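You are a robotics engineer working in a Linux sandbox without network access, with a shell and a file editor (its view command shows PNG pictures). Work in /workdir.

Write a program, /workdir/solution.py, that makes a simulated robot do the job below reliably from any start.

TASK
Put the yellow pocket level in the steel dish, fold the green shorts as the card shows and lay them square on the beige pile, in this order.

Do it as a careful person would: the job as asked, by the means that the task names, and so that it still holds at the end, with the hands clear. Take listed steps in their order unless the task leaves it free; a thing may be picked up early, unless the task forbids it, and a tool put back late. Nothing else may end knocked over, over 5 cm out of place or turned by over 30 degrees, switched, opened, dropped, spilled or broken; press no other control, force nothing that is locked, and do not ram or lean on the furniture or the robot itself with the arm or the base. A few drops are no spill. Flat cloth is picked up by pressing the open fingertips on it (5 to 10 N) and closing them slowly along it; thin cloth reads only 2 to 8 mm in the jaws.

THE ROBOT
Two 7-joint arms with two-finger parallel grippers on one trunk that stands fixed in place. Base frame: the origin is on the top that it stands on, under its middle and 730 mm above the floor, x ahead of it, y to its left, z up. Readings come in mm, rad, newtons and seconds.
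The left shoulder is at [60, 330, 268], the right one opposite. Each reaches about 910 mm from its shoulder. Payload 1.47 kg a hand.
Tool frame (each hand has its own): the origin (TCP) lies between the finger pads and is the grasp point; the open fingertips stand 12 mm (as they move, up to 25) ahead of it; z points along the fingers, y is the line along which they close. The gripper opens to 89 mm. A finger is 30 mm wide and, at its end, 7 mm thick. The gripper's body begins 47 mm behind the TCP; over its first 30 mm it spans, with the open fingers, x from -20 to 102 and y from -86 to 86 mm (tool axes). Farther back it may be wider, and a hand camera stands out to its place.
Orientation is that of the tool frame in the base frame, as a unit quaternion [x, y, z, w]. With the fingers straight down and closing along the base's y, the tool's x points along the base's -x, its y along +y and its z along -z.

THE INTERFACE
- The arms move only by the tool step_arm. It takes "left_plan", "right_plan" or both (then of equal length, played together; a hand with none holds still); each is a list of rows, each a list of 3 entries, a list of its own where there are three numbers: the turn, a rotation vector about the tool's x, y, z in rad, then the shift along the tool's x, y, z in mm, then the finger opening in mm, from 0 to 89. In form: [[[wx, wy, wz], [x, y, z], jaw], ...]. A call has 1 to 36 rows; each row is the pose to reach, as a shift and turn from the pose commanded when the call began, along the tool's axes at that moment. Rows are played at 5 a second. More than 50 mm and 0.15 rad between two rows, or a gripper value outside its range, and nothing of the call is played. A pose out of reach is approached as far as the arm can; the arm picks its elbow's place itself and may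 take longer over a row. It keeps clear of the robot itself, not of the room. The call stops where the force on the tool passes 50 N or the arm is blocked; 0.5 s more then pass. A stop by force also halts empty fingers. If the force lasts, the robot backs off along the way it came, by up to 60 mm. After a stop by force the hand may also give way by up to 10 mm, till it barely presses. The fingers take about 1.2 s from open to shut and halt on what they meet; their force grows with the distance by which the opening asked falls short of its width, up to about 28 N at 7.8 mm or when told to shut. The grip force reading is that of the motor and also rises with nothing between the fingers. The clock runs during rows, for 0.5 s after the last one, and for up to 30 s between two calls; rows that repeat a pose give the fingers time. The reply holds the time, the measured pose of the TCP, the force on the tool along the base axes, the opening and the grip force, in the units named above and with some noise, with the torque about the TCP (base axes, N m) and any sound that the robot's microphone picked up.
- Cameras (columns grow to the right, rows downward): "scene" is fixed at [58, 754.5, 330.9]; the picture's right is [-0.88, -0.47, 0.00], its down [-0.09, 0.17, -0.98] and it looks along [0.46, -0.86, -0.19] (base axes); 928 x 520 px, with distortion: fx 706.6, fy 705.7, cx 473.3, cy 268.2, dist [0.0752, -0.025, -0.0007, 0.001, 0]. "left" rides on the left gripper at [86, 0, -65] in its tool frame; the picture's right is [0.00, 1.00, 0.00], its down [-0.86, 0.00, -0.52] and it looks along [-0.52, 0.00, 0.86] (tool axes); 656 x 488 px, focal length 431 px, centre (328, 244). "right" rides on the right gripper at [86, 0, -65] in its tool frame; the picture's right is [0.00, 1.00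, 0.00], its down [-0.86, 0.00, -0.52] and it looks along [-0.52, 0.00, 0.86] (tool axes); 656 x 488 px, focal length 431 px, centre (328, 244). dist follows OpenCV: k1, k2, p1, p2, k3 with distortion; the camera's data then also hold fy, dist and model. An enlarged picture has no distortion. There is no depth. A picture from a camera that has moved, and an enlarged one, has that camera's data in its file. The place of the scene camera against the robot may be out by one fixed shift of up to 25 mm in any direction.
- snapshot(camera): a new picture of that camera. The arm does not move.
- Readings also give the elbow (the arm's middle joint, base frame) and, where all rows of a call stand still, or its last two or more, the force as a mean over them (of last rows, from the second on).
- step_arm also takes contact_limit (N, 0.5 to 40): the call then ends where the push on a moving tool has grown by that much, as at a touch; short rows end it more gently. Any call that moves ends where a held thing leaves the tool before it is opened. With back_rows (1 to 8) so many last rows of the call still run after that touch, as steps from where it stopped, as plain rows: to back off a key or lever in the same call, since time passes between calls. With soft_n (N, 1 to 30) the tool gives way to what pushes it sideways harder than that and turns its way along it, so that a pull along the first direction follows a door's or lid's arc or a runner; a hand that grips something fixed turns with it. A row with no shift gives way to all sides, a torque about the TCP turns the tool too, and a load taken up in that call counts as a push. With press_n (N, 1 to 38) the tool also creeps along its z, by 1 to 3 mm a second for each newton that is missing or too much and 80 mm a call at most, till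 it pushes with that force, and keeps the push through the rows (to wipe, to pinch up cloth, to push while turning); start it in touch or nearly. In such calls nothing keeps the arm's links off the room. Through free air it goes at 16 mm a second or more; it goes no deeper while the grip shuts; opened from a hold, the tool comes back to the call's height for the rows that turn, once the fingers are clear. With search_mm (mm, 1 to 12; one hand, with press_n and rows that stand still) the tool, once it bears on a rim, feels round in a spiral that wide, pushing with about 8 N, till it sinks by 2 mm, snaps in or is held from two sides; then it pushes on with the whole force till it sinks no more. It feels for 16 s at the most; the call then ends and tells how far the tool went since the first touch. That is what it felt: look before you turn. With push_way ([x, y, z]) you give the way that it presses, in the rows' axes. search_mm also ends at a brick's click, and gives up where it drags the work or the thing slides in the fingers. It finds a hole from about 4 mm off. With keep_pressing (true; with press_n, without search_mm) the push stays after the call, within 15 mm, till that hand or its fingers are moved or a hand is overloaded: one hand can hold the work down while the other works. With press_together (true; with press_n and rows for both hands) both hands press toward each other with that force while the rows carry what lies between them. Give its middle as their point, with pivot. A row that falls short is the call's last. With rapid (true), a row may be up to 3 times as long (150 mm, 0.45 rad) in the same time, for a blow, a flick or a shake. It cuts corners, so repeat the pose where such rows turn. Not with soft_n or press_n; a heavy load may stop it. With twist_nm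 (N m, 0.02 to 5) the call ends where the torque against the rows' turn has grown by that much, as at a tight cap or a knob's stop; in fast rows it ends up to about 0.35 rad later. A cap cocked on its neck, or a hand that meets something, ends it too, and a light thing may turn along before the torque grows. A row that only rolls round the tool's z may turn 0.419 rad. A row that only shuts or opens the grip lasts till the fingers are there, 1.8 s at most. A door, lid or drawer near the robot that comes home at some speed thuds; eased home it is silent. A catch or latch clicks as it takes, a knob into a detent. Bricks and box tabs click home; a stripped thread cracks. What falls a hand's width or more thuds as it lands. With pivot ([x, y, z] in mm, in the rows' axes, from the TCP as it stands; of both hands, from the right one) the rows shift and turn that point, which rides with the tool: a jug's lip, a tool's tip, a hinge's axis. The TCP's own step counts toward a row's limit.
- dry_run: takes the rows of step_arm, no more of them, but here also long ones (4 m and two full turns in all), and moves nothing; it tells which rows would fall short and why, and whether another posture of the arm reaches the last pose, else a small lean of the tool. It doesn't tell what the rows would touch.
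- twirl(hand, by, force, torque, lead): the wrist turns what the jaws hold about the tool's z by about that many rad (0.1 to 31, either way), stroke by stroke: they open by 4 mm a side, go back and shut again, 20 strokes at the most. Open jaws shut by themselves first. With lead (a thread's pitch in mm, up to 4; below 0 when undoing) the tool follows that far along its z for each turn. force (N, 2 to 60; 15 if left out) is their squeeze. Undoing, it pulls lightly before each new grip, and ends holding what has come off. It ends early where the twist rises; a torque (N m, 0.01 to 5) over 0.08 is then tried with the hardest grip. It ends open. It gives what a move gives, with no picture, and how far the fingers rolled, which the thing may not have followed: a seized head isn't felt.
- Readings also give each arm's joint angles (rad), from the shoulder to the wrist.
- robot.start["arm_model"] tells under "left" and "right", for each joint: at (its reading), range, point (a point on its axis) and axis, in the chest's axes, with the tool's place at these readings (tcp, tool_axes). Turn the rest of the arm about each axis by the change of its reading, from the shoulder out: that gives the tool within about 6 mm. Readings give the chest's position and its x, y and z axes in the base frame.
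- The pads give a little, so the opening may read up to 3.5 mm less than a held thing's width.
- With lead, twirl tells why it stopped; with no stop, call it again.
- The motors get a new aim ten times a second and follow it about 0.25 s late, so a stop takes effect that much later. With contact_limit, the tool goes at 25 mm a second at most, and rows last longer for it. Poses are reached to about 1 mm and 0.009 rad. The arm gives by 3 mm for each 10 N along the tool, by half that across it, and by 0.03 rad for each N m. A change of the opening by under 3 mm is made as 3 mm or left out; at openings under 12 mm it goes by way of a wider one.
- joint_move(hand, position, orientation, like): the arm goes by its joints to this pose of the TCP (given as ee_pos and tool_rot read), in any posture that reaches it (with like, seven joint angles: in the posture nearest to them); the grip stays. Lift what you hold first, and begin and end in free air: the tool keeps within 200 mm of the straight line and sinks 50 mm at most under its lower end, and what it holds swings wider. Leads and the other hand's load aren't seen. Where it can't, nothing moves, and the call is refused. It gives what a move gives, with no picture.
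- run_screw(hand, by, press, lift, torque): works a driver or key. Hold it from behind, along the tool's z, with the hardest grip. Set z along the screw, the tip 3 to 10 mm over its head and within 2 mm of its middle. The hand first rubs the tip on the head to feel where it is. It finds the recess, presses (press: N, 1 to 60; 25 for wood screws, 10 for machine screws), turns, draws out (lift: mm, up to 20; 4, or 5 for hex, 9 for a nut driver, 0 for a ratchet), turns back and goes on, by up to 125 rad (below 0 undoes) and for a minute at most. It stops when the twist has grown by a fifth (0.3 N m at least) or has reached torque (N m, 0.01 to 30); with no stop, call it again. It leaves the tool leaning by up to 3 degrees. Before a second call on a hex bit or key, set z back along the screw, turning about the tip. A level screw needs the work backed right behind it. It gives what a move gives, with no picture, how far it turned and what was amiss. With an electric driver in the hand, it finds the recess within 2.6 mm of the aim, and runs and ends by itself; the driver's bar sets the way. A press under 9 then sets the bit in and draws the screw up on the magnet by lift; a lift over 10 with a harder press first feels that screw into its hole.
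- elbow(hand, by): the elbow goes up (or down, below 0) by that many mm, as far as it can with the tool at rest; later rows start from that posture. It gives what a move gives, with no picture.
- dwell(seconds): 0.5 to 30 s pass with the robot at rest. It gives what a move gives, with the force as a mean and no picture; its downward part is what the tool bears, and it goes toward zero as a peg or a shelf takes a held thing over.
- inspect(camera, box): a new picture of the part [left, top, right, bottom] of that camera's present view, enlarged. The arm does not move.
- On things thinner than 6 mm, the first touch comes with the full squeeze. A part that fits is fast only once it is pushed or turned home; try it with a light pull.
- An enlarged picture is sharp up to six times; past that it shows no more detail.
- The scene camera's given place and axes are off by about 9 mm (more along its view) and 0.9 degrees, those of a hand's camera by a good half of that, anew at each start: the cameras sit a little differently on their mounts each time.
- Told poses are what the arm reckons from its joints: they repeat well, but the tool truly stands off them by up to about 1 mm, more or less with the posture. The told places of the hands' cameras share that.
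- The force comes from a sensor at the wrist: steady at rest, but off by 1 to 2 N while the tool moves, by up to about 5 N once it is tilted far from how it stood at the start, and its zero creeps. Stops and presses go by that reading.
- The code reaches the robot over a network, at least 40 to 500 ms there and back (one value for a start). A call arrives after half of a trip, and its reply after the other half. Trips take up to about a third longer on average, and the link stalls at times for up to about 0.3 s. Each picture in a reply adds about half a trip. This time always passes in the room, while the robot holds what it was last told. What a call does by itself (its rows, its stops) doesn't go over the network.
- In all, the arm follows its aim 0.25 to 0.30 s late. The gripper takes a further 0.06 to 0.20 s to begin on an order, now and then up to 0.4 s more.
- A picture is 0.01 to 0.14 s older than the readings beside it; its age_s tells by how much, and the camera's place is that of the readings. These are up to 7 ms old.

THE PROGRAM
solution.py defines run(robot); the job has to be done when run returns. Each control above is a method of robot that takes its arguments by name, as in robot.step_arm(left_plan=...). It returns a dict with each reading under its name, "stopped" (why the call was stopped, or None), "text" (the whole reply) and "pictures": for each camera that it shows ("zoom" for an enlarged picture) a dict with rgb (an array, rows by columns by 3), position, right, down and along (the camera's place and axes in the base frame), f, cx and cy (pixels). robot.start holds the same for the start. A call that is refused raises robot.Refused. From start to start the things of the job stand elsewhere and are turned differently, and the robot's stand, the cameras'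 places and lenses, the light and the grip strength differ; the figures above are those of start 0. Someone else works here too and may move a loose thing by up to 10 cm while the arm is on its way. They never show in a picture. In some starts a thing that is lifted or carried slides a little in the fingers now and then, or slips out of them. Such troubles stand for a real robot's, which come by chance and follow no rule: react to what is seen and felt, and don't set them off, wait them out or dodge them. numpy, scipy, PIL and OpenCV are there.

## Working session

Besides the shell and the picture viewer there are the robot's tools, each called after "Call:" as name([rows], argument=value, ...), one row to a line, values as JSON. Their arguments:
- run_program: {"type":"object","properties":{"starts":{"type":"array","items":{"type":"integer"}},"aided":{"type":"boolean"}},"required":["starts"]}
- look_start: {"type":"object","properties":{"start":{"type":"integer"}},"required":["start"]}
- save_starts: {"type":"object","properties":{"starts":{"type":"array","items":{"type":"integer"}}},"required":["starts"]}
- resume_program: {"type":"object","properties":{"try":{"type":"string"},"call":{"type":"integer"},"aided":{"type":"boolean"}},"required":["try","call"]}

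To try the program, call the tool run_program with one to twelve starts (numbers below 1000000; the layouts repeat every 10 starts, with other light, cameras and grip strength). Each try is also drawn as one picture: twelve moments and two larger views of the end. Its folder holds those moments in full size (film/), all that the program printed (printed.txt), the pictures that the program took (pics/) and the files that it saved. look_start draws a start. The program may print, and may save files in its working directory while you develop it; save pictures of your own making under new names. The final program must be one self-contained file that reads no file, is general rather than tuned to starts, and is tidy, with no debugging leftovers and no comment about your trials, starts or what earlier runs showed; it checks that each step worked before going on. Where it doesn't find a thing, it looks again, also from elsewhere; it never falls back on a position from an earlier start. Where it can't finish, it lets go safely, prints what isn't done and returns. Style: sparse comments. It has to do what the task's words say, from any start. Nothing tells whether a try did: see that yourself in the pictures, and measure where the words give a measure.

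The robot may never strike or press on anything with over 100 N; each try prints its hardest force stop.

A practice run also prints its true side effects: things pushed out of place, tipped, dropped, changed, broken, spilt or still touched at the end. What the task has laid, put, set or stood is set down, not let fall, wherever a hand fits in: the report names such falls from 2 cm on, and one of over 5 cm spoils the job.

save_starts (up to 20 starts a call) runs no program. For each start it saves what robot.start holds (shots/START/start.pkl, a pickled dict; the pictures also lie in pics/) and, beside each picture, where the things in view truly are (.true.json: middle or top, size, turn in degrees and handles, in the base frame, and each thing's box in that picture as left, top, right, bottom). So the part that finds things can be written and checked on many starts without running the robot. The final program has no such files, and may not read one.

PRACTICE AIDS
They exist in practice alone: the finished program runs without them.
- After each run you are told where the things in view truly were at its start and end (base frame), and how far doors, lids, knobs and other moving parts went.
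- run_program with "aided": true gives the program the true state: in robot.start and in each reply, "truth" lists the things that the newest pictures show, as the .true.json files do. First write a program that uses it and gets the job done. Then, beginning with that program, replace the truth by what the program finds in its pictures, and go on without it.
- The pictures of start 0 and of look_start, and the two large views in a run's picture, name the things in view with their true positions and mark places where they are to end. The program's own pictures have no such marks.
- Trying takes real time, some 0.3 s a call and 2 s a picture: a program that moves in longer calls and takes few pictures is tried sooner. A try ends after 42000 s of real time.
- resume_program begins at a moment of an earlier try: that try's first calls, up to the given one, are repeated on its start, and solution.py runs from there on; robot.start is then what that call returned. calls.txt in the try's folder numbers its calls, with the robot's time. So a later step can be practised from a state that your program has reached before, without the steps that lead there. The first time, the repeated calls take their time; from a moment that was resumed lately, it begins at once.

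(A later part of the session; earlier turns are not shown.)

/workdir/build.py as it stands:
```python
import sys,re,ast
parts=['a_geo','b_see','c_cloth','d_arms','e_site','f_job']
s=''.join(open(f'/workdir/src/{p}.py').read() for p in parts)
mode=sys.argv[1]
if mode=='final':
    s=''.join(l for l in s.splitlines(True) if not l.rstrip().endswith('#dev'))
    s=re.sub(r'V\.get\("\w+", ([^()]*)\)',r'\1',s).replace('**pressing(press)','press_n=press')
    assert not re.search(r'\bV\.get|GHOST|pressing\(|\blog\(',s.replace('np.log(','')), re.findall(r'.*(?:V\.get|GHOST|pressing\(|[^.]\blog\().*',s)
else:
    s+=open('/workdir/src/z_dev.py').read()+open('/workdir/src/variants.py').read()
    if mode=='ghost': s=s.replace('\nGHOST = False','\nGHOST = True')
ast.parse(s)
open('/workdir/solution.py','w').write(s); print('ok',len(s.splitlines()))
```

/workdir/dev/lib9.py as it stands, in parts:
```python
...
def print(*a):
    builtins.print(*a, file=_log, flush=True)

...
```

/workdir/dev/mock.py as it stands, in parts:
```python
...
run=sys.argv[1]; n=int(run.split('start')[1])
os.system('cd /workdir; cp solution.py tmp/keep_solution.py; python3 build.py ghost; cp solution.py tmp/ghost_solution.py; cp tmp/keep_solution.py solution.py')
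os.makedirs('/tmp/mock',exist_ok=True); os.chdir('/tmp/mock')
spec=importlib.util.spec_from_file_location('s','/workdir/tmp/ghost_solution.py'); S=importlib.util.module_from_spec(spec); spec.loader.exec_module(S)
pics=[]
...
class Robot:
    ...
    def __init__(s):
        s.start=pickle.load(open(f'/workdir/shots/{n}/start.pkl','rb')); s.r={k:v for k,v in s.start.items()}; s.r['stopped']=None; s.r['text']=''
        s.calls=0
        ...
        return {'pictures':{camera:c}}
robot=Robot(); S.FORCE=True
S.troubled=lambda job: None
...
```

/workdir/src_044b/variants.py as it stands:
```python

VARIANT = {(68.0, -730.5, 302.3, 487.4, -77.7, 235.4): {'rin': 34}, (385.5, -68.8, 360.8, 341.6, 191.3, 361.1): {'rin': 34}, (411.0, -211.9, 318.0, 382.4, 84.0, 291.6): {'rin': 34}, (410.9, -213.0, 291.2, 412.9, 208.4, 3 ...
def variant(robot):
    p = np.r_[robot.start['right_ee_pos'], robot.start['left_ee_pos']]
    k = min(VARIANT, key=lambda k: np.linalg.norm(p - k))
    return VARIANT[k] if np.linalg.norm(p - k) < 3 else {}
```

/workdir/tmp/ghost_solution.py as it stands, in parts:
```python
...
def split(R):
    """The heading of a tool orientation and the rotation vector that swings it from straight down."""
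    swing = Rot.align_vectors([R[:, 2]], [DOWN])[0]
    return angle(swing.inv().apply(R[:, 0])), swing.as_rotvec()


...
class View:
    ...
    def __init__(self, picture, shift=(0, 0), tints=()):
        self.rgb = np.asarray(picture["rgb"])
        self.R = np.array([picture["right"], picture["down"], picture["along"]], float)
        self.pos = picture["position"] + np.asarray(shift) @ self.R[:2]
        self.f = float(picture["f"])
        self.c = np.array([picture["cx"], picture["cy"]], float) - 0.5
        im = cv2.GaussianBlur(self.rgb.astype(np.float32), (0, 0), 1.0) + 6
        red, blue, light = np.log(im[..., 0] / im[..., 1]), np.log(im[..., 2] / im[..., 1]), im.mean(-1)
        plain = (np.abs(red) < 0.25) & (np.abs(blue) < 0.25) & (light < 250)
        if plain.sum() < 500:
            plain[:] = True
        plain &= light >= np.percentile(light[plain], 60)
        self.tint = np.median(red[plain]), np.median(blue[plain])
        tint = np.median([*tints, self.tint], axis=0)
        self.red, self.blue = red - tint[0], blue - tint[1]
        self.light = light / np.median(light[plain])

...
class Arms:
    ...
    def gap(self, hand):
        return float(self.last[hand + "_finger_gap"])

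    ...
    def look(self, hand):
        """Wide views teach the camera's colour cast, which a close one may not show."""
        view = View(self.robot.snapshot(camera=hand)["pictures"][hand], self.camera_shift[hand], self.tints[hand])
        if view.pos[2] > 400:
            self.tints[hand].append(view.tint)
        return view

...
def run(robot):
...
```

```bash
cd /workdir && cat > tmp/mf.py <<'EOF'
import sys,builtins,dis,types
src=open('/workdir/dev/mock.py').read()
src=src.replace("os.system('cd /workdir; cp solution.py tmp/keep_solution.py; python3 build.py ghost; cp solution.py tmp/ghost_solution.py; cp tmp/keep_solution.py solution.py')","").replace('/workdir/tmp/ghost_solution.py','/workdir/solution.py').replace("shots/{n}/","shots/181/")
src=src.split("robot=Robot(); S.FORCE")[0]
exec(src)
def names(code):
    for i in dis.get_instructions(code):
        if i.opname=='LOAD_GLOBAL': yield i.argval
    for c in code.co_consts:
        if isinstance(c,types.CodeType): yield from names(c)
used=set(names(compile(open('/workdir/solution.py').read(),'s','exec')))
print('undefined',[n for n in used if not hasattr(S,n) and not hasattr(builtins,n)])
print('unused',[n for n in vars(S) if n not in used and not n.startswith('__')])
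order=[p for p in pics if '000_' not in p[0]]
def snapshot(s,camera):
    f,j=order.pop(0) if len(order)>1 else order[0]; c=dict(j); c['rgb']=cv2.imread(f[:-5]+'.png')[:,:,::-1]; c['position']=np.array(c['position'])
    if camera not in f[-11:]: print('other camera',f)
    return {'pictures':{camera:c}}
Robot.snapshot=snapshot
step=Robot.step_arm
def step_arm(s,**kw):
    r=step(s,**kw)
    for h in S.HANDS:
        if kw.get(h+'_plan'): r[h+'_finger_gap']=kw[h+'_plan'][-1][2] or (18 if s.calls<14 else 5)
        r[h+'_force']=[0,0,kw.get('press_n',0)]
    return r
Robot.step_arm=step_arm
robot=Robot(); S.run(robot); print('done',robot.calls,robot.r['time_s'],'pictures left',len(order))
EOF
timeout 500 python3 tmp/mf.py 044_start247 2>&1 | tail -12; grep -c "" solution.py
```

```text
undefined []
unused ['namedtuple', 'run']
done 93 242.19999999999987 pictures left 1
1491
```

```bash
cd /workdir && cp solution.py final_045.py && rm -rf src_045 && cp -r src src_045 && head -5 solution.py
```

```text
"""Puts the pocket level in the dish, then spreads and folds the shorts and lays them on the pile.

Lengths are in mm and angles in degrees, in the robot's base frame.
"""
from collections import namedtuple
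```

Call:
run_program(starts=[278,271,260,261,262,263,264,265,266,267,268,269], aided=false)

```text
start 278: the program ran to its end; ended at 1348 s after 611 calls; force stops 3, the hardest at 98 N; side effects: none; picture: runs/045_start278/film.png
truly, at the start (base frame, mm): yellow pocket level middle [147.0, -170.0, 16.0], turned -135.0 degrees; steel dish top [400.0, -306.0, 4.0], turned -91.0 degrees; green work shorts middle [338.0, -16.0, 27.0], its own corners (two of the hem, then the upper outer ends) [[306.0, 8.0, 1.0], [281.0, -96.0, 1.0], [470.0, -57.0, 2.0], [374.0, 53.0, 1.0]], the middle of its top edge [426.0, 88.0, 1.0], 24% lying open; steel dish middle [400.0, -306.0, 10.0], turned -91.0 degrees; folding card middle [620.0, 200.0, 130.0], turned -90.0 degrees; folded beige shorts middle [369.0, 318.0, 24.0], turned -90.0 degrees; folded beige shorts middle [350.0, 305.0, 8.0], turned -93.0 degrees
truly, at the end (base frame, mm): yellow pocket level middle [422.0, -318.0, 20.0], turned 160.0 degrees; steel dish top [401.0, -306.0, 4.0], turned -91.0 degrees; green work shorts middle [381.0, -110.0, 9.0], its own corners (two of the hem, then the upper outer ends) [[104.0, -14.0, 1.0], [131.0, -25.0, 2.0], [500.0, -308.0, 10.0], [454.0, -307.0, 50.0]], the middle of its top edge [609.0, -222.0, 28.0], 51% lying open; folded beige shorts middle [369.0, 318.0, 24.0], turned -90.0 degrees; folded beige shorts middle [350.0, 305.0, 8.0], turned -93.0 degrees
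Setback with the shorts: the legs don't lie on each other
Setback with the shorts: the shorts don't lie neatly on the pile
Setback with the shorts: the legs don't lie on each other
Setback with the shorts: the cloth slipped out of the fingers
Setback with the shorts: the legs don't lie on each other
Not done: the shorts are not folded neatly on the pile

start 271: the program ran to its end; ended at 696 s after 340 calls; force stops 0; side effects: none; picture: runs/045_start271/film.png
truly, at the start (base frame, mm): yellow pocket level middle [373.0, -72.0, 16.0], turned -42.0 degrees; green work shorts middle [303.0, 218.0, 27.0], its own corners (two of the hem, then the upper outer ends) [[271.0, 243.0, 1.0], [242.0, 140.0, 1.0], [433.0, 172.0, 2.0], [341.0, 286.0, 1.0]], the middle of its top edge [395.0, 318.0, 1.0], 24% lying open; folding card middle [542.0, 535.0, 130.0], turned -85.0 degrees; steel dish middle [140.0, -159.0, 10.0], turned -80.0 degrees
truly, at the end (base frame, mm): yellow pocket level middle [152.0, -168.0, 20.0], turned 15.0 degrees; steel dish top [140.0, -159.0, 4.0], turned -80.0 degrees; green work shorts middle [224.0, 611.0, 42.0], its own corners (two of the hem, then the upper outer ends) [[290.0, 462.0, 31.0], [268.0, 435.0, 34.0], [344.0, 529.0, 49.0], [363.0, 565.0, 44.0]], the middle of its top edge [376.0, 702.0, 57.0], 31% lying open; steel dish middle [140.0, -159.0, 10.0], turned -80.0 degrees; folding card middle [542.0, 535.0, 130.0], turned -85.0 degrees; folded beige shorts middle [227.0, 604.0, 24.0], turned -95.0 degrees; folded beige shorts middle [207.0, 599.0, 8.0], turned -98.0 degrees
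Setback with the shorts: the shorts don't lie neatly on the pile

start 260: the program ran to its end; ended at 1016 s after 486 calls; force stops 0; side effects: none; picture: runs/045_start260/film.png
truly, at the start (base frame, mm): yellow pocket level middle [279.0, -401.0, 16.0], turned 145.0 degrees; steel dish top [407.0, -601.0, 4.0], turned -113.0 degrees; green work shorts middle [326.0, -117.0, 27.0], its own corners (two of the hem, then the upper outer ends) [[300.0, -87.0, 1.0], [252.0, -182.0, 1.0], [446.0, -187.0, 2.0], [377.0, -58.0, 1.0]], the middle of its top edge [436.0, -36.0, 1.0], 24% lying open; folding card middle [612.0, 145.0, 130.0], turned -95.0 degrees; steel dish middle [407.0, -601.0, 10.0], turned -113.0 degrees
truly, at the end (base frame, mm): yellow pocket level middle [410.0, -608.0, 20.0], turned 155.0 degrees; steel dish top [407.0, -601.0, 4.0], turned -113.0 degrees; green work shorts middle [333.0, 271.0, 43.0], its own corners (two of the hem, then the upper outer ends) [[398.0, 105.0, 33.0], [400.0, 118.0, 55.0], [478.0, 249.0, 41.0], [442.0, 231.0, 57.0]], the middle of its top edge [484.0, 375.0, 50.0], 30% lying open; steel dish middle [407.0, -601.0, 10.0], turned -113.0 degrees; folded beige shorts middle [345.0, 255.0, 24.0], turned -95.0 degrees; folded beige shorts middle [325.0, 249.0, 8.0], turned -97.0 degrees

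start 261: the program ran to its end; ended at 329 s after 181 calls; force stops 0; side effects: none; picture: runs/045_start261/film.png
truly, at the start (base frame, mm): yellow pocket level middle [373.0, -72.0, 16.0], turned -42.0 degrees; green work shorts middle [303.0, 218.0, 27.0], its own corners (two of the hem, then the upper outer ends) [[271.0, 243.0, 1.0], [242.0, 140.0, 1.0], [433.0, 172.0, 2.0], [341.0, 286.0, 1.0]], the middle of its top edge [395.0, 318.0, 1.0], 24% lying open; steel dish middle [140.0, -159.0, 10.0], turned -80.0 degrees; folding card middle [542.0, 535.0, 130.0], turned -85.0 degrees
truly, at the end (base frame, mm): yellow pocket level middle [140.0, -141.0, 20.0], turned 42.0 degrees; steel dish top [140.0, -159.0, 4.0], turned -80.0 degrees; green work shorts middle [222.0, 618.0, 42.0], its own corners (two of the hem, then the upper outer ends) [[308.0, 491.0, 30.0], [270.0, 445.0, 53.0], [332.0, 538.0, 50.0], [355.0, 567.0, 36.0]], the middle of its top edge [374.0, 704.0, 56.0], 30% lying open; steel dish middle [140.0, -159.0, 10.0], turned -80.0 degrees; folding card middle [542.0, 535.0, 130.0], turned -85.0 degrees; folded beige shorts middle [227.0, 604.0, 24.0], turned -95.0 degrees; folded beige shorts middle [207.0, 599.0, 8.0], turned -98.0 degrees

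start 262: the program ran to its end; ended at 301 s after 181 calls; force stops 0; side effects: none; picture: runs/045_start262/film.png
truly, at the start (base frame, mm): yellow pocket level middle [344.0, -123.0, 16.0], turned -94.0 degrees; green work shorts middle [338.0, 153.0, 27.0], its own corners (two of the hem, then the upper outer ends) [[308.0, 180.0, 1.0], [273.0, 79.0, 1.0], [465.0, 99.0, 2.0], [381.0, 219.0, 1.0]], the middle of its top edge [436.0, 248.0, 1.0], 24% lying open; steel dish middle [266.0, -310.0, 10.0], turned -64.0 degrees
truly, at the end (base frame, mm): yellow pocket level middle [271.0, -315.0, 20.0], turned -145.0 degrees; steel dish top [266.0, -310.0, 4.0], turned -64.0 degrees; green work shorts middle [330.0, 520.0, 43.0], its own corners (two of the hem, then the upper outer ends) [[370.0, 365.0, 36.0], [337.0, 362.0, 39.0], [453.0, 445.0, 43.0], [461.0, 461.0, 33.0]], the middle of its top edge [496.0, 598.0, 35.0], 31% lying open; steel dish middle [266.0, -310.0, 10.0], turned -64.0 degrees; folded beige shorts middle [326.0, 499.0, 24.0], turned -104.0 degrees; folded beige shorts middle [313.0, 501.0, 8.0], turned -107.0 degrees; folding card middle [626.0, 422.0, 130.0], turned -94.0 degrees

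start 263: the program ran to its end; ended at 336 s after 177 calls; force stops 0; side effects: none; picture: runs/045_start263/film.png
truly, at the start (base frame, mm): yellow pocket level middle [227.0, -83.0, 16.0], turned 154.0 degrees; steel dish top [318.0, -234.0, 4.0], turned -178.0 degrees; green work shorts middle [294.0, 156.0, 27.0], its own corners (two of the hem, then the upper outer ends) [[269.0, 187.0, 1.0], [220.0, 92.0, 1.0], [413.0, 85.0, 2.0], [346.0, 215.0, 1.0]], the middle of its top edge [405.0, 236.0, 1.0], 24% lying open; steel dish middle [318.0, -234.0, 10.0], turned -178.0 degrees; folding card middle [622.0, 508.0, 130.0], turned -87.0 degrees; folded beige shorts middle [355.0, 509.0, 24.0], turned -98.0 degrees; folded beige shorts middle [337.0, 506.0, 8.0], turned -100.0 degrees
truly, at the end (base frame, mm): yellow pocket level middle [321.0, -240.0, 20.0], turned -90.0 degrees; steel dish top [318.0, -234.0, 4.0], turned -178.0 degrees; green work shorts middle [347.0, 529.0, 42.0], its own corners (two of the hem, then the upper outer ends) [[401.0, 377.0, 38.0], [377.0, 386.0, 34.0], [475.0, 456.0, 40.0], [483.0, 477.0, 38.0]], the middle of its top edge [499.0, 646.0, 39.0], 30% lying open; steel dish middle [318.0, -234.0, 10.0], turned -178.0 degrees; folded beige shorts middle [355.0, 509.0, 24.0], turned -98.0 degrees; folded beige shorts middle [337.0, 506.0, 8.0], turned -100.0 degrees

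start 264: the program ran to its end; ended at 303 s after 181 calls; force stops 0; side effects: none; picture: runs/045_start264/film.png
truly, at the start (base frame, mm): yellow pocket level middle [241.0, -124.0, 16.0], turned 55.0 degrees; steel dish top [386.0, -207.0, 4.0], turned -106.0 degrees; green work shorts middle [293.0, 217.0, 27.0], its own corners (two of the hem, then the upper outer ends) [[263.0, 243.0, 1.0], [228.0, 143.0, 1.0], [420.0, 162.0, 2.0], [336.0, 282.0, 1.0]], the middle of its top edge [391.0, 311.0, 1.0], 24% lying open; steel dish middle [386.0, -207.0, 10.0], turned -106.0 degrees; folding card middle [561.0, 528.0, 130.0], turned -87.0 degrees
truly, at the end (base frame, mm): yellow pocket level middle [391.0, -225.0, 20.0], turned -16.0 degrees; steel dish top [386.0, -207.0, 4.0], turned -106.0 degrees; green work shorts middle [192.0, 599.0, 41.0], its own corners (two of the hem, then the upper outer ends) [[319.0, 500.0, 39.0], [283.0, 444.0, 15.0], [341.0, 596.0, 50.0], [336.0, 596.0, 35.0]], the middle of its top edge [293.0, 754.0, 37.0], 31% lying open; steel dish middle [386.0, -207.0, 10.0], turned -106.0 degrees; folding card middle [561.0, 528.0, 130.0], turned -87.0 degrees; folded beige shorts middle [201.0, 602.0, 24.0], turned -65.0 degrees; folded beige shorts middle [179.0, 599.0, 8.0], turned -68.0 degrees

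start 265: the program ran to its end; ended at 849 s after 429 calls; force stops 0; side effects: none; picture: runs/045_start265/film.png
truly, at the start (base frame, mm): yellow pocket level middle [417.0, -161.0, 16.0], turned 72.0 degrees; steel dish top [186.0, -99.0, 4.0], turned 114.0 degrees; green work shorts middle [339.0, 148.0, 27.0], its own corners (two of the hem, then the upper outer ends) [[314.0, 179.0, 1.0], [264.0, 85.0, 1.0], [458.0, 76.0, 2.0], [392.0, 206.0, 1.0]], the middle of its top edge [451.0, 227.0, 1.0], 24% lying open; steel dish middle [186.0, -99.0, 10.0], turned 114.0 degrees; folding card middle [645.0, 479.0, 130.0], turned -91.0 degrees
truly, at the end (base frame, mm): yellow pocket level middle [188.0, -106.0, 20.0], turned 25.0 degrees; steel dish top [186.0, -99.0, 4.0], turned 114.0 degrees; green work shorts middle [338.0, 569.0, 42.0], its own corners (two of the hem, then the upper outer ends) [[465.0, 486.0, 36.0], [407.0, 460.0, 34.0], [489.0, 561.0, 43.0], [477.0, 583.0, 36.0]], the middle of its top edge [432.0, 725.0, 36.0], 30% lying open; steel dish middle [186.0, -99.0, 10.0], turned 114.0 degrees
Setback with the shorts: the legs don't lie on each other
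Setback with the shorts: the legs don't lie on each other

start 266: the program ran to its end; ended at 353 s after 179 calls; force stops 0; side effects: none; picture: runs/045_start266/film.png
truly, at the start (base frame, mm): yellow pocket level middle [276.0, -66.0, 16.0], turned -144.0 degrees; steel dish top [323.0, -267.0, 4.0], turned -109.0 degrees; green work shorts middle [302.0, 158.0, 27.0], its own corners (two of the hem, then the upper outer ends) [[271.0, 183.0, 1.0], [240.0, 81.0, 1.0], [432.0, 109.0, 2.0], [342.0, 224.0, 1.0]], the middle of its top edge [396.0, 256.0, 1.0], 24% lying open; steel dish middle [323.0, -267.0, 10.0], turned -109.0 degrees
truly, at the end (base frame, mm): yellow pocket level middle [327.0, -273.0, 20.0], turned 159.0 degrees; steel dish top [323.0, -267.0, 4.0], turned -109.0 degrees; green work shorts middle [168.0, 607.0, 42.0], its own corners (two of the hem, then the upper outer ends) [[213.0, 454.0, 48.0], [197.0, 431.0, 38.0], [275.0, 521.0, 46.0], [297.0, 534.0, 38.0]], the middle of its top edge [338.0, 699.0, 42.0], 30% lying open; steel dish middle [323.0, -267.0, 10.0], turned -109.0 degrees; folding card middle [570.0, 542.0, 130.0], turned -92.0 degrees; folded beige shorts middle [182.0, 597.0, 24.0], turned -98.0 degrees; folded beige shorts middle [164.0, 594.0, 8.0], turned -101.0 degrees

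start 267: the program ran to its end; ended at 967 s after 458 calls; force stops 0; side effects: none; picture: runs/045_start267/film.png
truly, at the start (base frame, mm): yellow pocket level middle [198.0, -185.0, 16.0], turned -168.0 degrees; steel dish top [330.0, -230.0, 4.0], turned -153.0 degrees; green work shorts middle [361.0, 179.0, 27.0], its own corners (two of the hem, then the upper outer ends) [[331.0, 205.0, 1.0], [298.0, 104.0, 1.0], [490.0, 127.0, 2.0], [403.0, 245.0, 1.0]], the middle of its top edge [457.0, 275.0, 1.0], 24% lying open; steel dish middle [330.0, -230.0, 10.0], turned -153.0 degrees
truly, at the end (base frame, mm): yellow pocket level middle [346.0, -243.0, 20.0], turned 112.0 degrees; steel dish top [338.0, -231.0, 4.0], turned -158.0 degrees; green work shorts middle [267.0, 561.0, 43.0], its own corners (two of the hem, then the upper outer ends) [[357.0, 432.0, 39.0], [339.0, 409.0, 57.0], [398.0, 515.0, 53.0], [392.0, 542.0, 39.0]], the middle of its top edge [411.0, 687.0, 37.0], 30% lying open; steel dish middle [338.0, -231.0, 10.0], turned -158.0 degrees; folded beige shorts middle [270.0, 544.0, 24.0], turned -89.0 degrees; folded beige shorts middle [256.0, 527.0, 8.0], turned -91.0 degrees
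Setback with the shorts: the shorts don't lie neatly on the pile
Setback with the shorts: the shorts don't lie neatly on the pile

start 268: the program ran to its end; ended at 945 s after 439 calls; force stops 0; side effects: none; picture: runs/045_start268/film.png
truly, at the start (base frame, mm): yellow pocket level middle [147.0, -170.0, 16.0], turned -135.0 degrees; steel dish top [400.0, -306.0, 4.0], turned -91.0 degrees; green work shorts middle [338.0, -16.0, 27.0], its own corners (two of the hem, then the upper outer ends) [[306.0, 8.0, 1.0], [281.0, -96.0, 1.0], [470.0, -57.0, 2.0], [374.0, 53.0, 1.0]], the middle of its top edge [426.0, 88.0, 1.0], 24% lying open; steel dish middle [400.0, -306.0, 10.0], turned -91.0 degrees; folding card middle [620.0, 200.0, 130.0], turned -90.0 degrees
truly, at the end (base frame, mm): yellow pocket level middle [422.0, -283.0, 20.0], turned 175.0 degrees; steel dish top [400.0, -305.0, 4.0], turned -91.0 degrees; green work shorts middle [352.0, 344.0, 43.0], its own corners (two of the hem, then the upper outer ends) [[445.0, 181.0, 39.0], [374.0, 192.0, 35.0], [474.0, 348.0, 79.0], [478.0, 322.0, 33.0]], the middle of its top edge [499.0, 454.0, 35.0], 31% lying open; steel dish middle [400.0, -305.0, 10.0], turned -91.0 degrees; folded beige shorts middle [369.0, 318.0, 24.0], turned -90.0 degrees; folded beige shorts middle [350.0, 304.0, 8.0], turned -93.0 degrees
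Setback with the shorts: a grip is too near the wall

start 269: the program ran to its end; ended at 1297 s after 663 calls; force stops 0; side effects: none; picture: runs/045_start269/film.png
truly, at the start (base frame, mm): yellow pocket level middle [61.0, -172.0, 16.0], turned 145.0 degrees; steel dish top [313.0, -265.0, 4.0], turned -80.0 degrees; green work shorts middle [316.0, 119.0, 27.0], its own corners (two of the hem, then the upper outer ends) [[280.0, 135.0, 1.0], [277.0, 29.0, 1.0], [454.0, 106.0, 2.0], [337.0, 194.0, 1.0]], the middle of its top edge [381.0, 239.0, 1.0], 24% lying open; steel dish middle [313.0, -265.0, 10.0], turned -80.0 degrees; folding card middle [616.0, 419.0, 130.0], turned -86.0 degrees
truly, at the end (base frame, mm): yellow pocket level middle [320.0, -274.0, 20.0], turned 8.0 degrees; steel dish top [315.0, -268.0, 4.0], turned -83.0 degrees; green work shorts middle [495.0, 49.0, 14.0], its own corners (two of the hem, then the upper outer ends) [[483.0, 79.0, 1.0], [492.0, 364.0, 3.0], [460.0, 132.0, 43.0], [615.0, -182.0, 23.0]], the middle of its top edge [551.0, -37.0, 27.0], 36% lying open; folded beige shorts middle [306.0, 510.0, 24.0], turned -81.0 degrees; folded beige shorts middle [291.0, 500.0, 8.0], turned -83.0 degrees; steel dish middle [315.0, -268.0, 10.0], turned -83.0 degrees; folding card middle [616.0, 419.0, 130.0], turned -86.0 degrees
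Setback with the shorts: the shorts don't lie neatly on the pile
Setback with the shorts: no hem corner came free
Setback with the shorts: no hem corner came free
Not done: the shorts are not folded neatly on the pile
```

```bash
cd /workdir && python3 tmp/fin.py 045 last
```

```text
260 493 pile (222,420,-4.1)
    517 proud [-1.1  5.9 -0.3 -5.9] size [271.6 310. ] turn 1.4 miss 4.4 untidy -10.1
    536 proud [-0.7  3.9 -0.7 -5.1] size [271.6 308.8] turn 2.0 miss 3.7 untidy -12.1
261 166 pile (108,765,-4.6)
    193 proud [-3.2  5.2  8.5 -2.4] size [278.3 312.7] turn -0.4 miss 6.5 untidy -7.5
    213 proud [-2.3  4.7  8.4 -3.6] size [279.1 311.1] turn -0.2 miss 6.1 untidy -7.6
262 165 pile (232,675,-14.0)
    190 proud [-11.1 -13.5   6.7  -3.9] size [268.6 292.6] turn 1.7 miss 6.9 untidy 0.4
    210 proud [-10.9 -13.    7.1  -3.7] size [269.2 293.3] turn 2.1 miss 6.3 untidy -0.3
263 163 pile (244,678,-7.1)
    188 proud [-1.9 -3.2 -3.3  0.7] size [267.7 307.5] turn 2.5 miss 4.8 untidy -12.7
    208 proud [-2.3 -2.5  0.4  1.3] size [271.  308.8] turn 2.5 miss 3.6 untidy -13.4
264 161 pile (14,697,23.0)
    190 proud [ 0.  15.3 12.8 -5.1] size [285.9 320.1] turn -2.8 miss 4.0 untidy -0.7
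    209 proud [ 3.3 14.7 12.8 -7.8] size [289.1 316.9] turn -2.7 miss 3.7 untidy -1.3
265 165 pile (179,646,17.6)
265 263 pile (179,646,17.7)
265 435 pile (179,647,17.6)
    459 proud [-5.7 -9.2  3.1 11.9] size [270.4 312.7] turn 5.4 miss 4.6 untidy -4.1
    477 proud [-4.6 -8.   5.3 11.9] size [273.7 313.9] turn 4.8 miss 4.0 untidy -4.1
266 165 pile (77,775,-8.2)
    193 proud [ 6.6  9.6  1.8 -6.9] size [281.4 312.7] turn -3.5 miss 5.0 untidy -6.4
    212 proud [ 7.7  8.7  1.9 -6.4] size [282.5 312.3] turn -3.1 miss 4.6 untidy -7.3
267 161 pile (194,670,-3.7)
    186 proud [-11.4 -17.6  -4.2  -2.8] size [257.3 289.6] turn 2.6 miss 10.2 untidy 3.7
    192 proud [-14.  -16.7  -3.7  -4.2] size [255.3 289. ] turn 3.2 miss 10.4 untidy 4.3
267 346 pile (139,693,2.2)
    371 proud [ 19.7 -28.9 -34.3  19.1] size [258.4 300.1] turn 7.9 miss 7.5 untidy 12.3
    376 proud [ 22.7 -29.7 -34.9  19.3] size [260.8 299.6] turn 8.8 miss 7.6 untidy 12.9
267 464 pile (139,693,2.3)
    489 proud [-11.7  -2.7  12.7  -1.1] size [274.1 306.2] turn 2.7 miss 5.1 untidy -3.3
    508 proud [-8.3 -3.1 10.6 -1.2] size [275.4 305.8] turn 3.2 miss 4.6 untidy -5.4
268 445 pile (240,473,0.5)
    469 proud [  5.4 -13.8  -1.2   8.7] size [277.2 304.9] turn 1.8 miss 5.0 untidy -7.3
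    487 proud [  7.3 -13.5  -1.4   8.7] size [278.8 305.2] turn 2.1 miss 4.7 untidy -7.3
269 159 pile (160,641,10.0)
    184 proud [  8.8 -28.2   0.3  -0.5] size [282.2 281.3] turn -3.9 miss 8.9 untidy 11.7
    189 proud [  8.8 -28.    0.4  -0.3] size [282.3 281.7] turn -3.7 miss 8.9 untidy 11.3
271 167 pile (110,761,-4.3)
    194 proud [15.3 12.7 35.7 17.8] size [324.  340.4] turn -10.2 miss 12.1 untidy 31.0
    199 proud [15.7 12.6 35.1 17.9] size [323.8 340.5] turn -10.0 miss 12.1 untidy 30.8
271 340 pile (109,761,-4.1)
    366 proud [-6.   7.4  7.3 -9.8] size [274.3 307.6] turn -2.2 miss 5.4 untidy -8.6
    385 proud [ -4.8   7.4   6.7 -11.7] size [274.8 305.8] turn -2.0 miss 5.1 untidy -8.6
278 166 pile (237,474,0.3)
278 277 pile (238,475,0.1)
    301 proud [ 7.3 -3.1 14.   1.6] size [294.3 308.5] turn -1.1 miss 4.4 untidy 1.3
    320 proud [ 9.9 -0.6 12.5  1. ] size [295.4 310.4] turn -0.9 miss 4.2 untidy 2.4
278 431 pile (238,475,-0.1)
    476 proud [ 117.2  164.2 -168.7  -53.8] size [221.5 420.5] turn -10.0 miss 29.8 untidy 148.2
278 665 pile (237,474,0.1)
```

View /workdir/tmp/a.png

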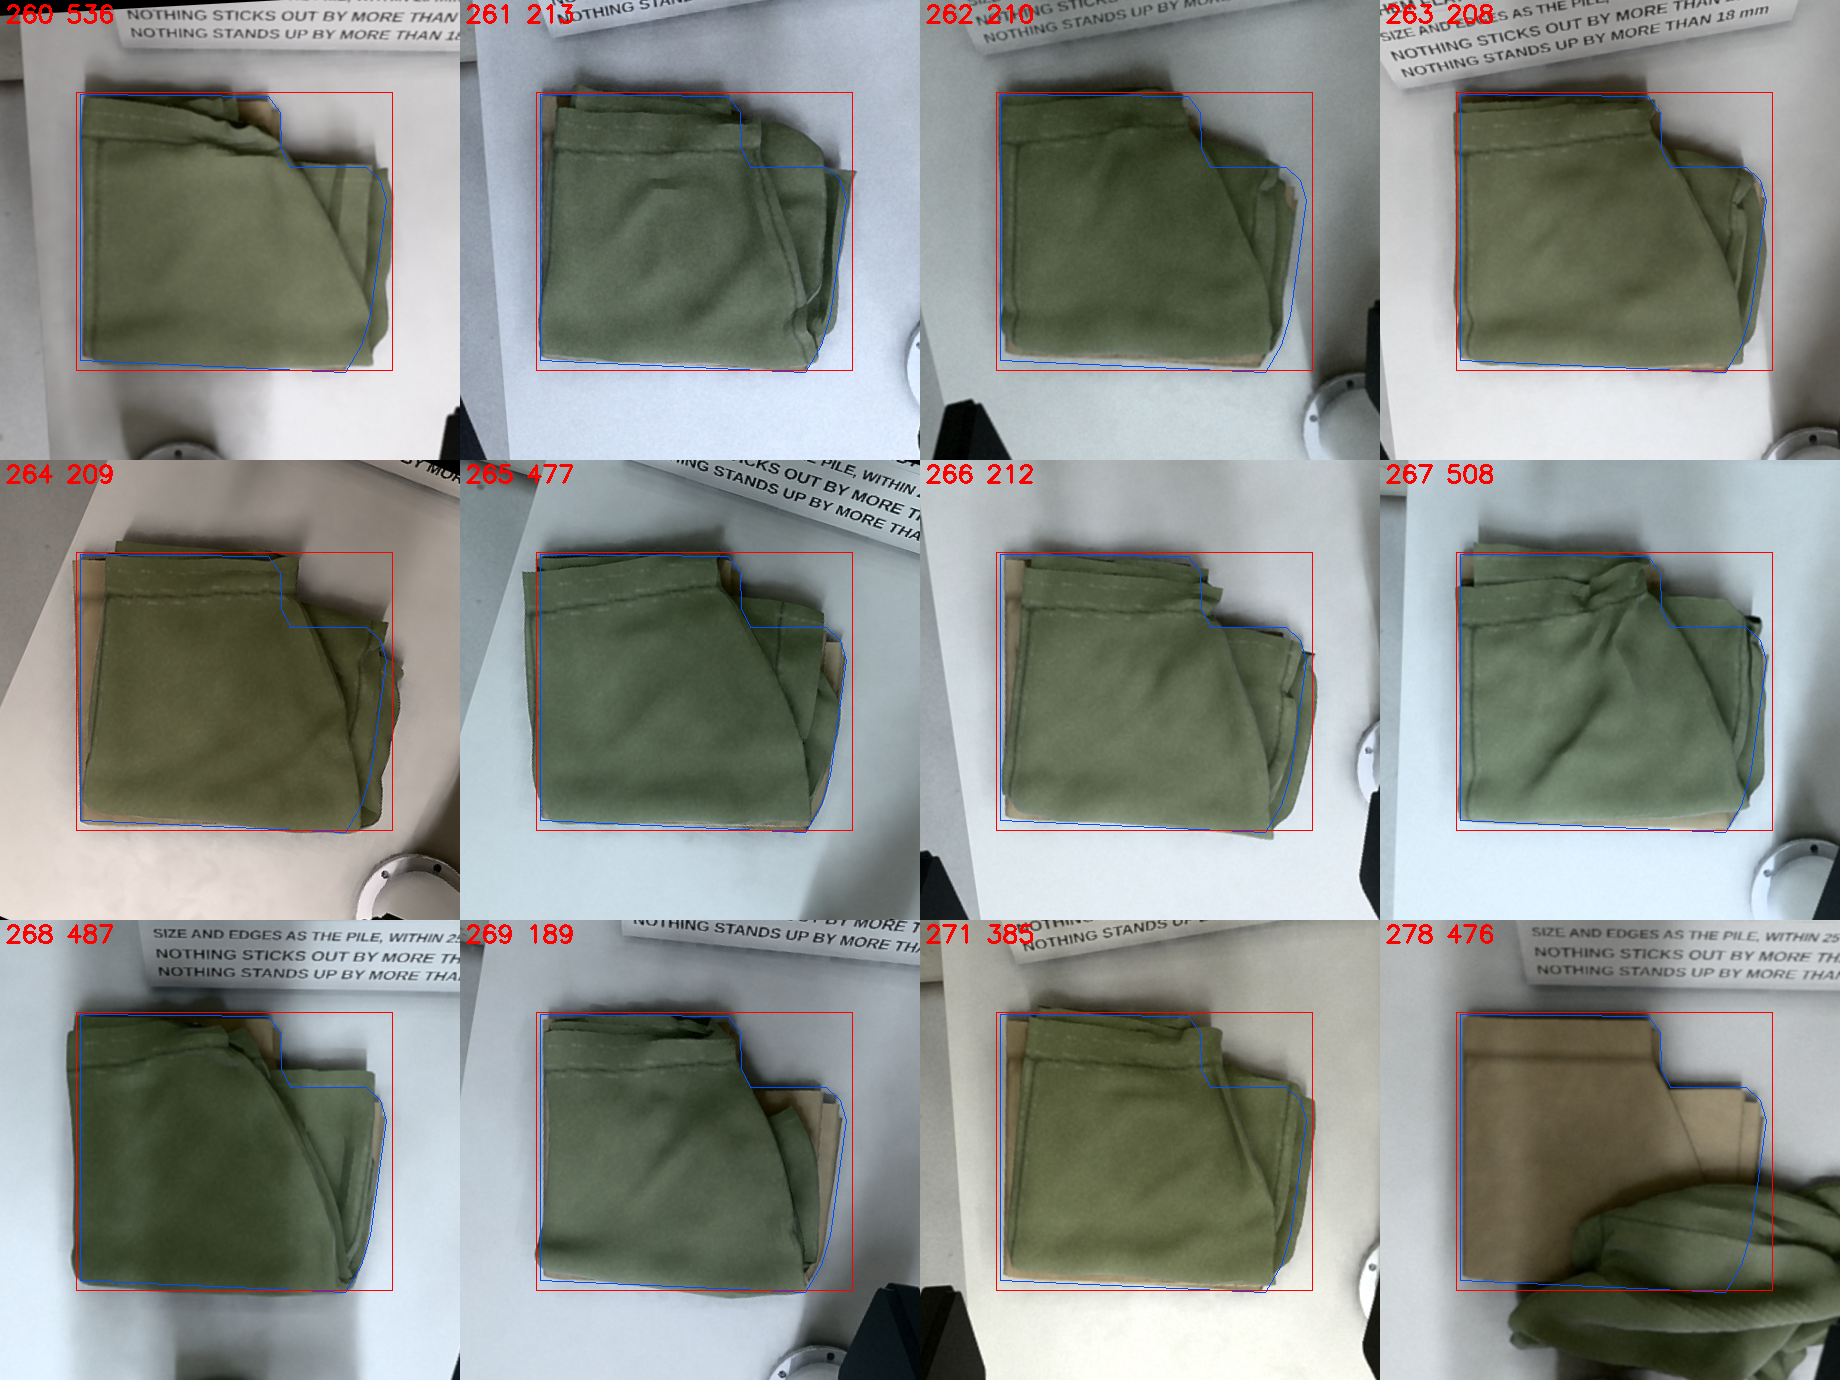

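```bash
cd /workdir; ls runs | tail -15; ls runs/045_start278 | head; grep -n -i "stop\|force\|slip\|left the" runs/045_start278/calls.txt | cut -c1-260 | head -40; echo; tail -60 runs/045_start278/printed.txt | cut -c1-220
```

```text
044_start249
044_start254
044_start258
045_start260
045_start261
045_start262
045_start263
045_start264
045_start265
045_start266
045_start267
045_start268
045_start269
045_start271
045_start278
calls.txt
film
film.png
pics
printed.txt
solution.py

Setback with the shorts: the legs don't lie on each other
Setback with the shorts: the shorts don't lie neatly on the pile
Setback with the shorts: the legs don't lie on each other
Setback with the shorts: the cloth slipped out of the fingers
Setback with the shorts: the legs don't lie on each other
Not done: the shorts are not folded neatly on the pile
```

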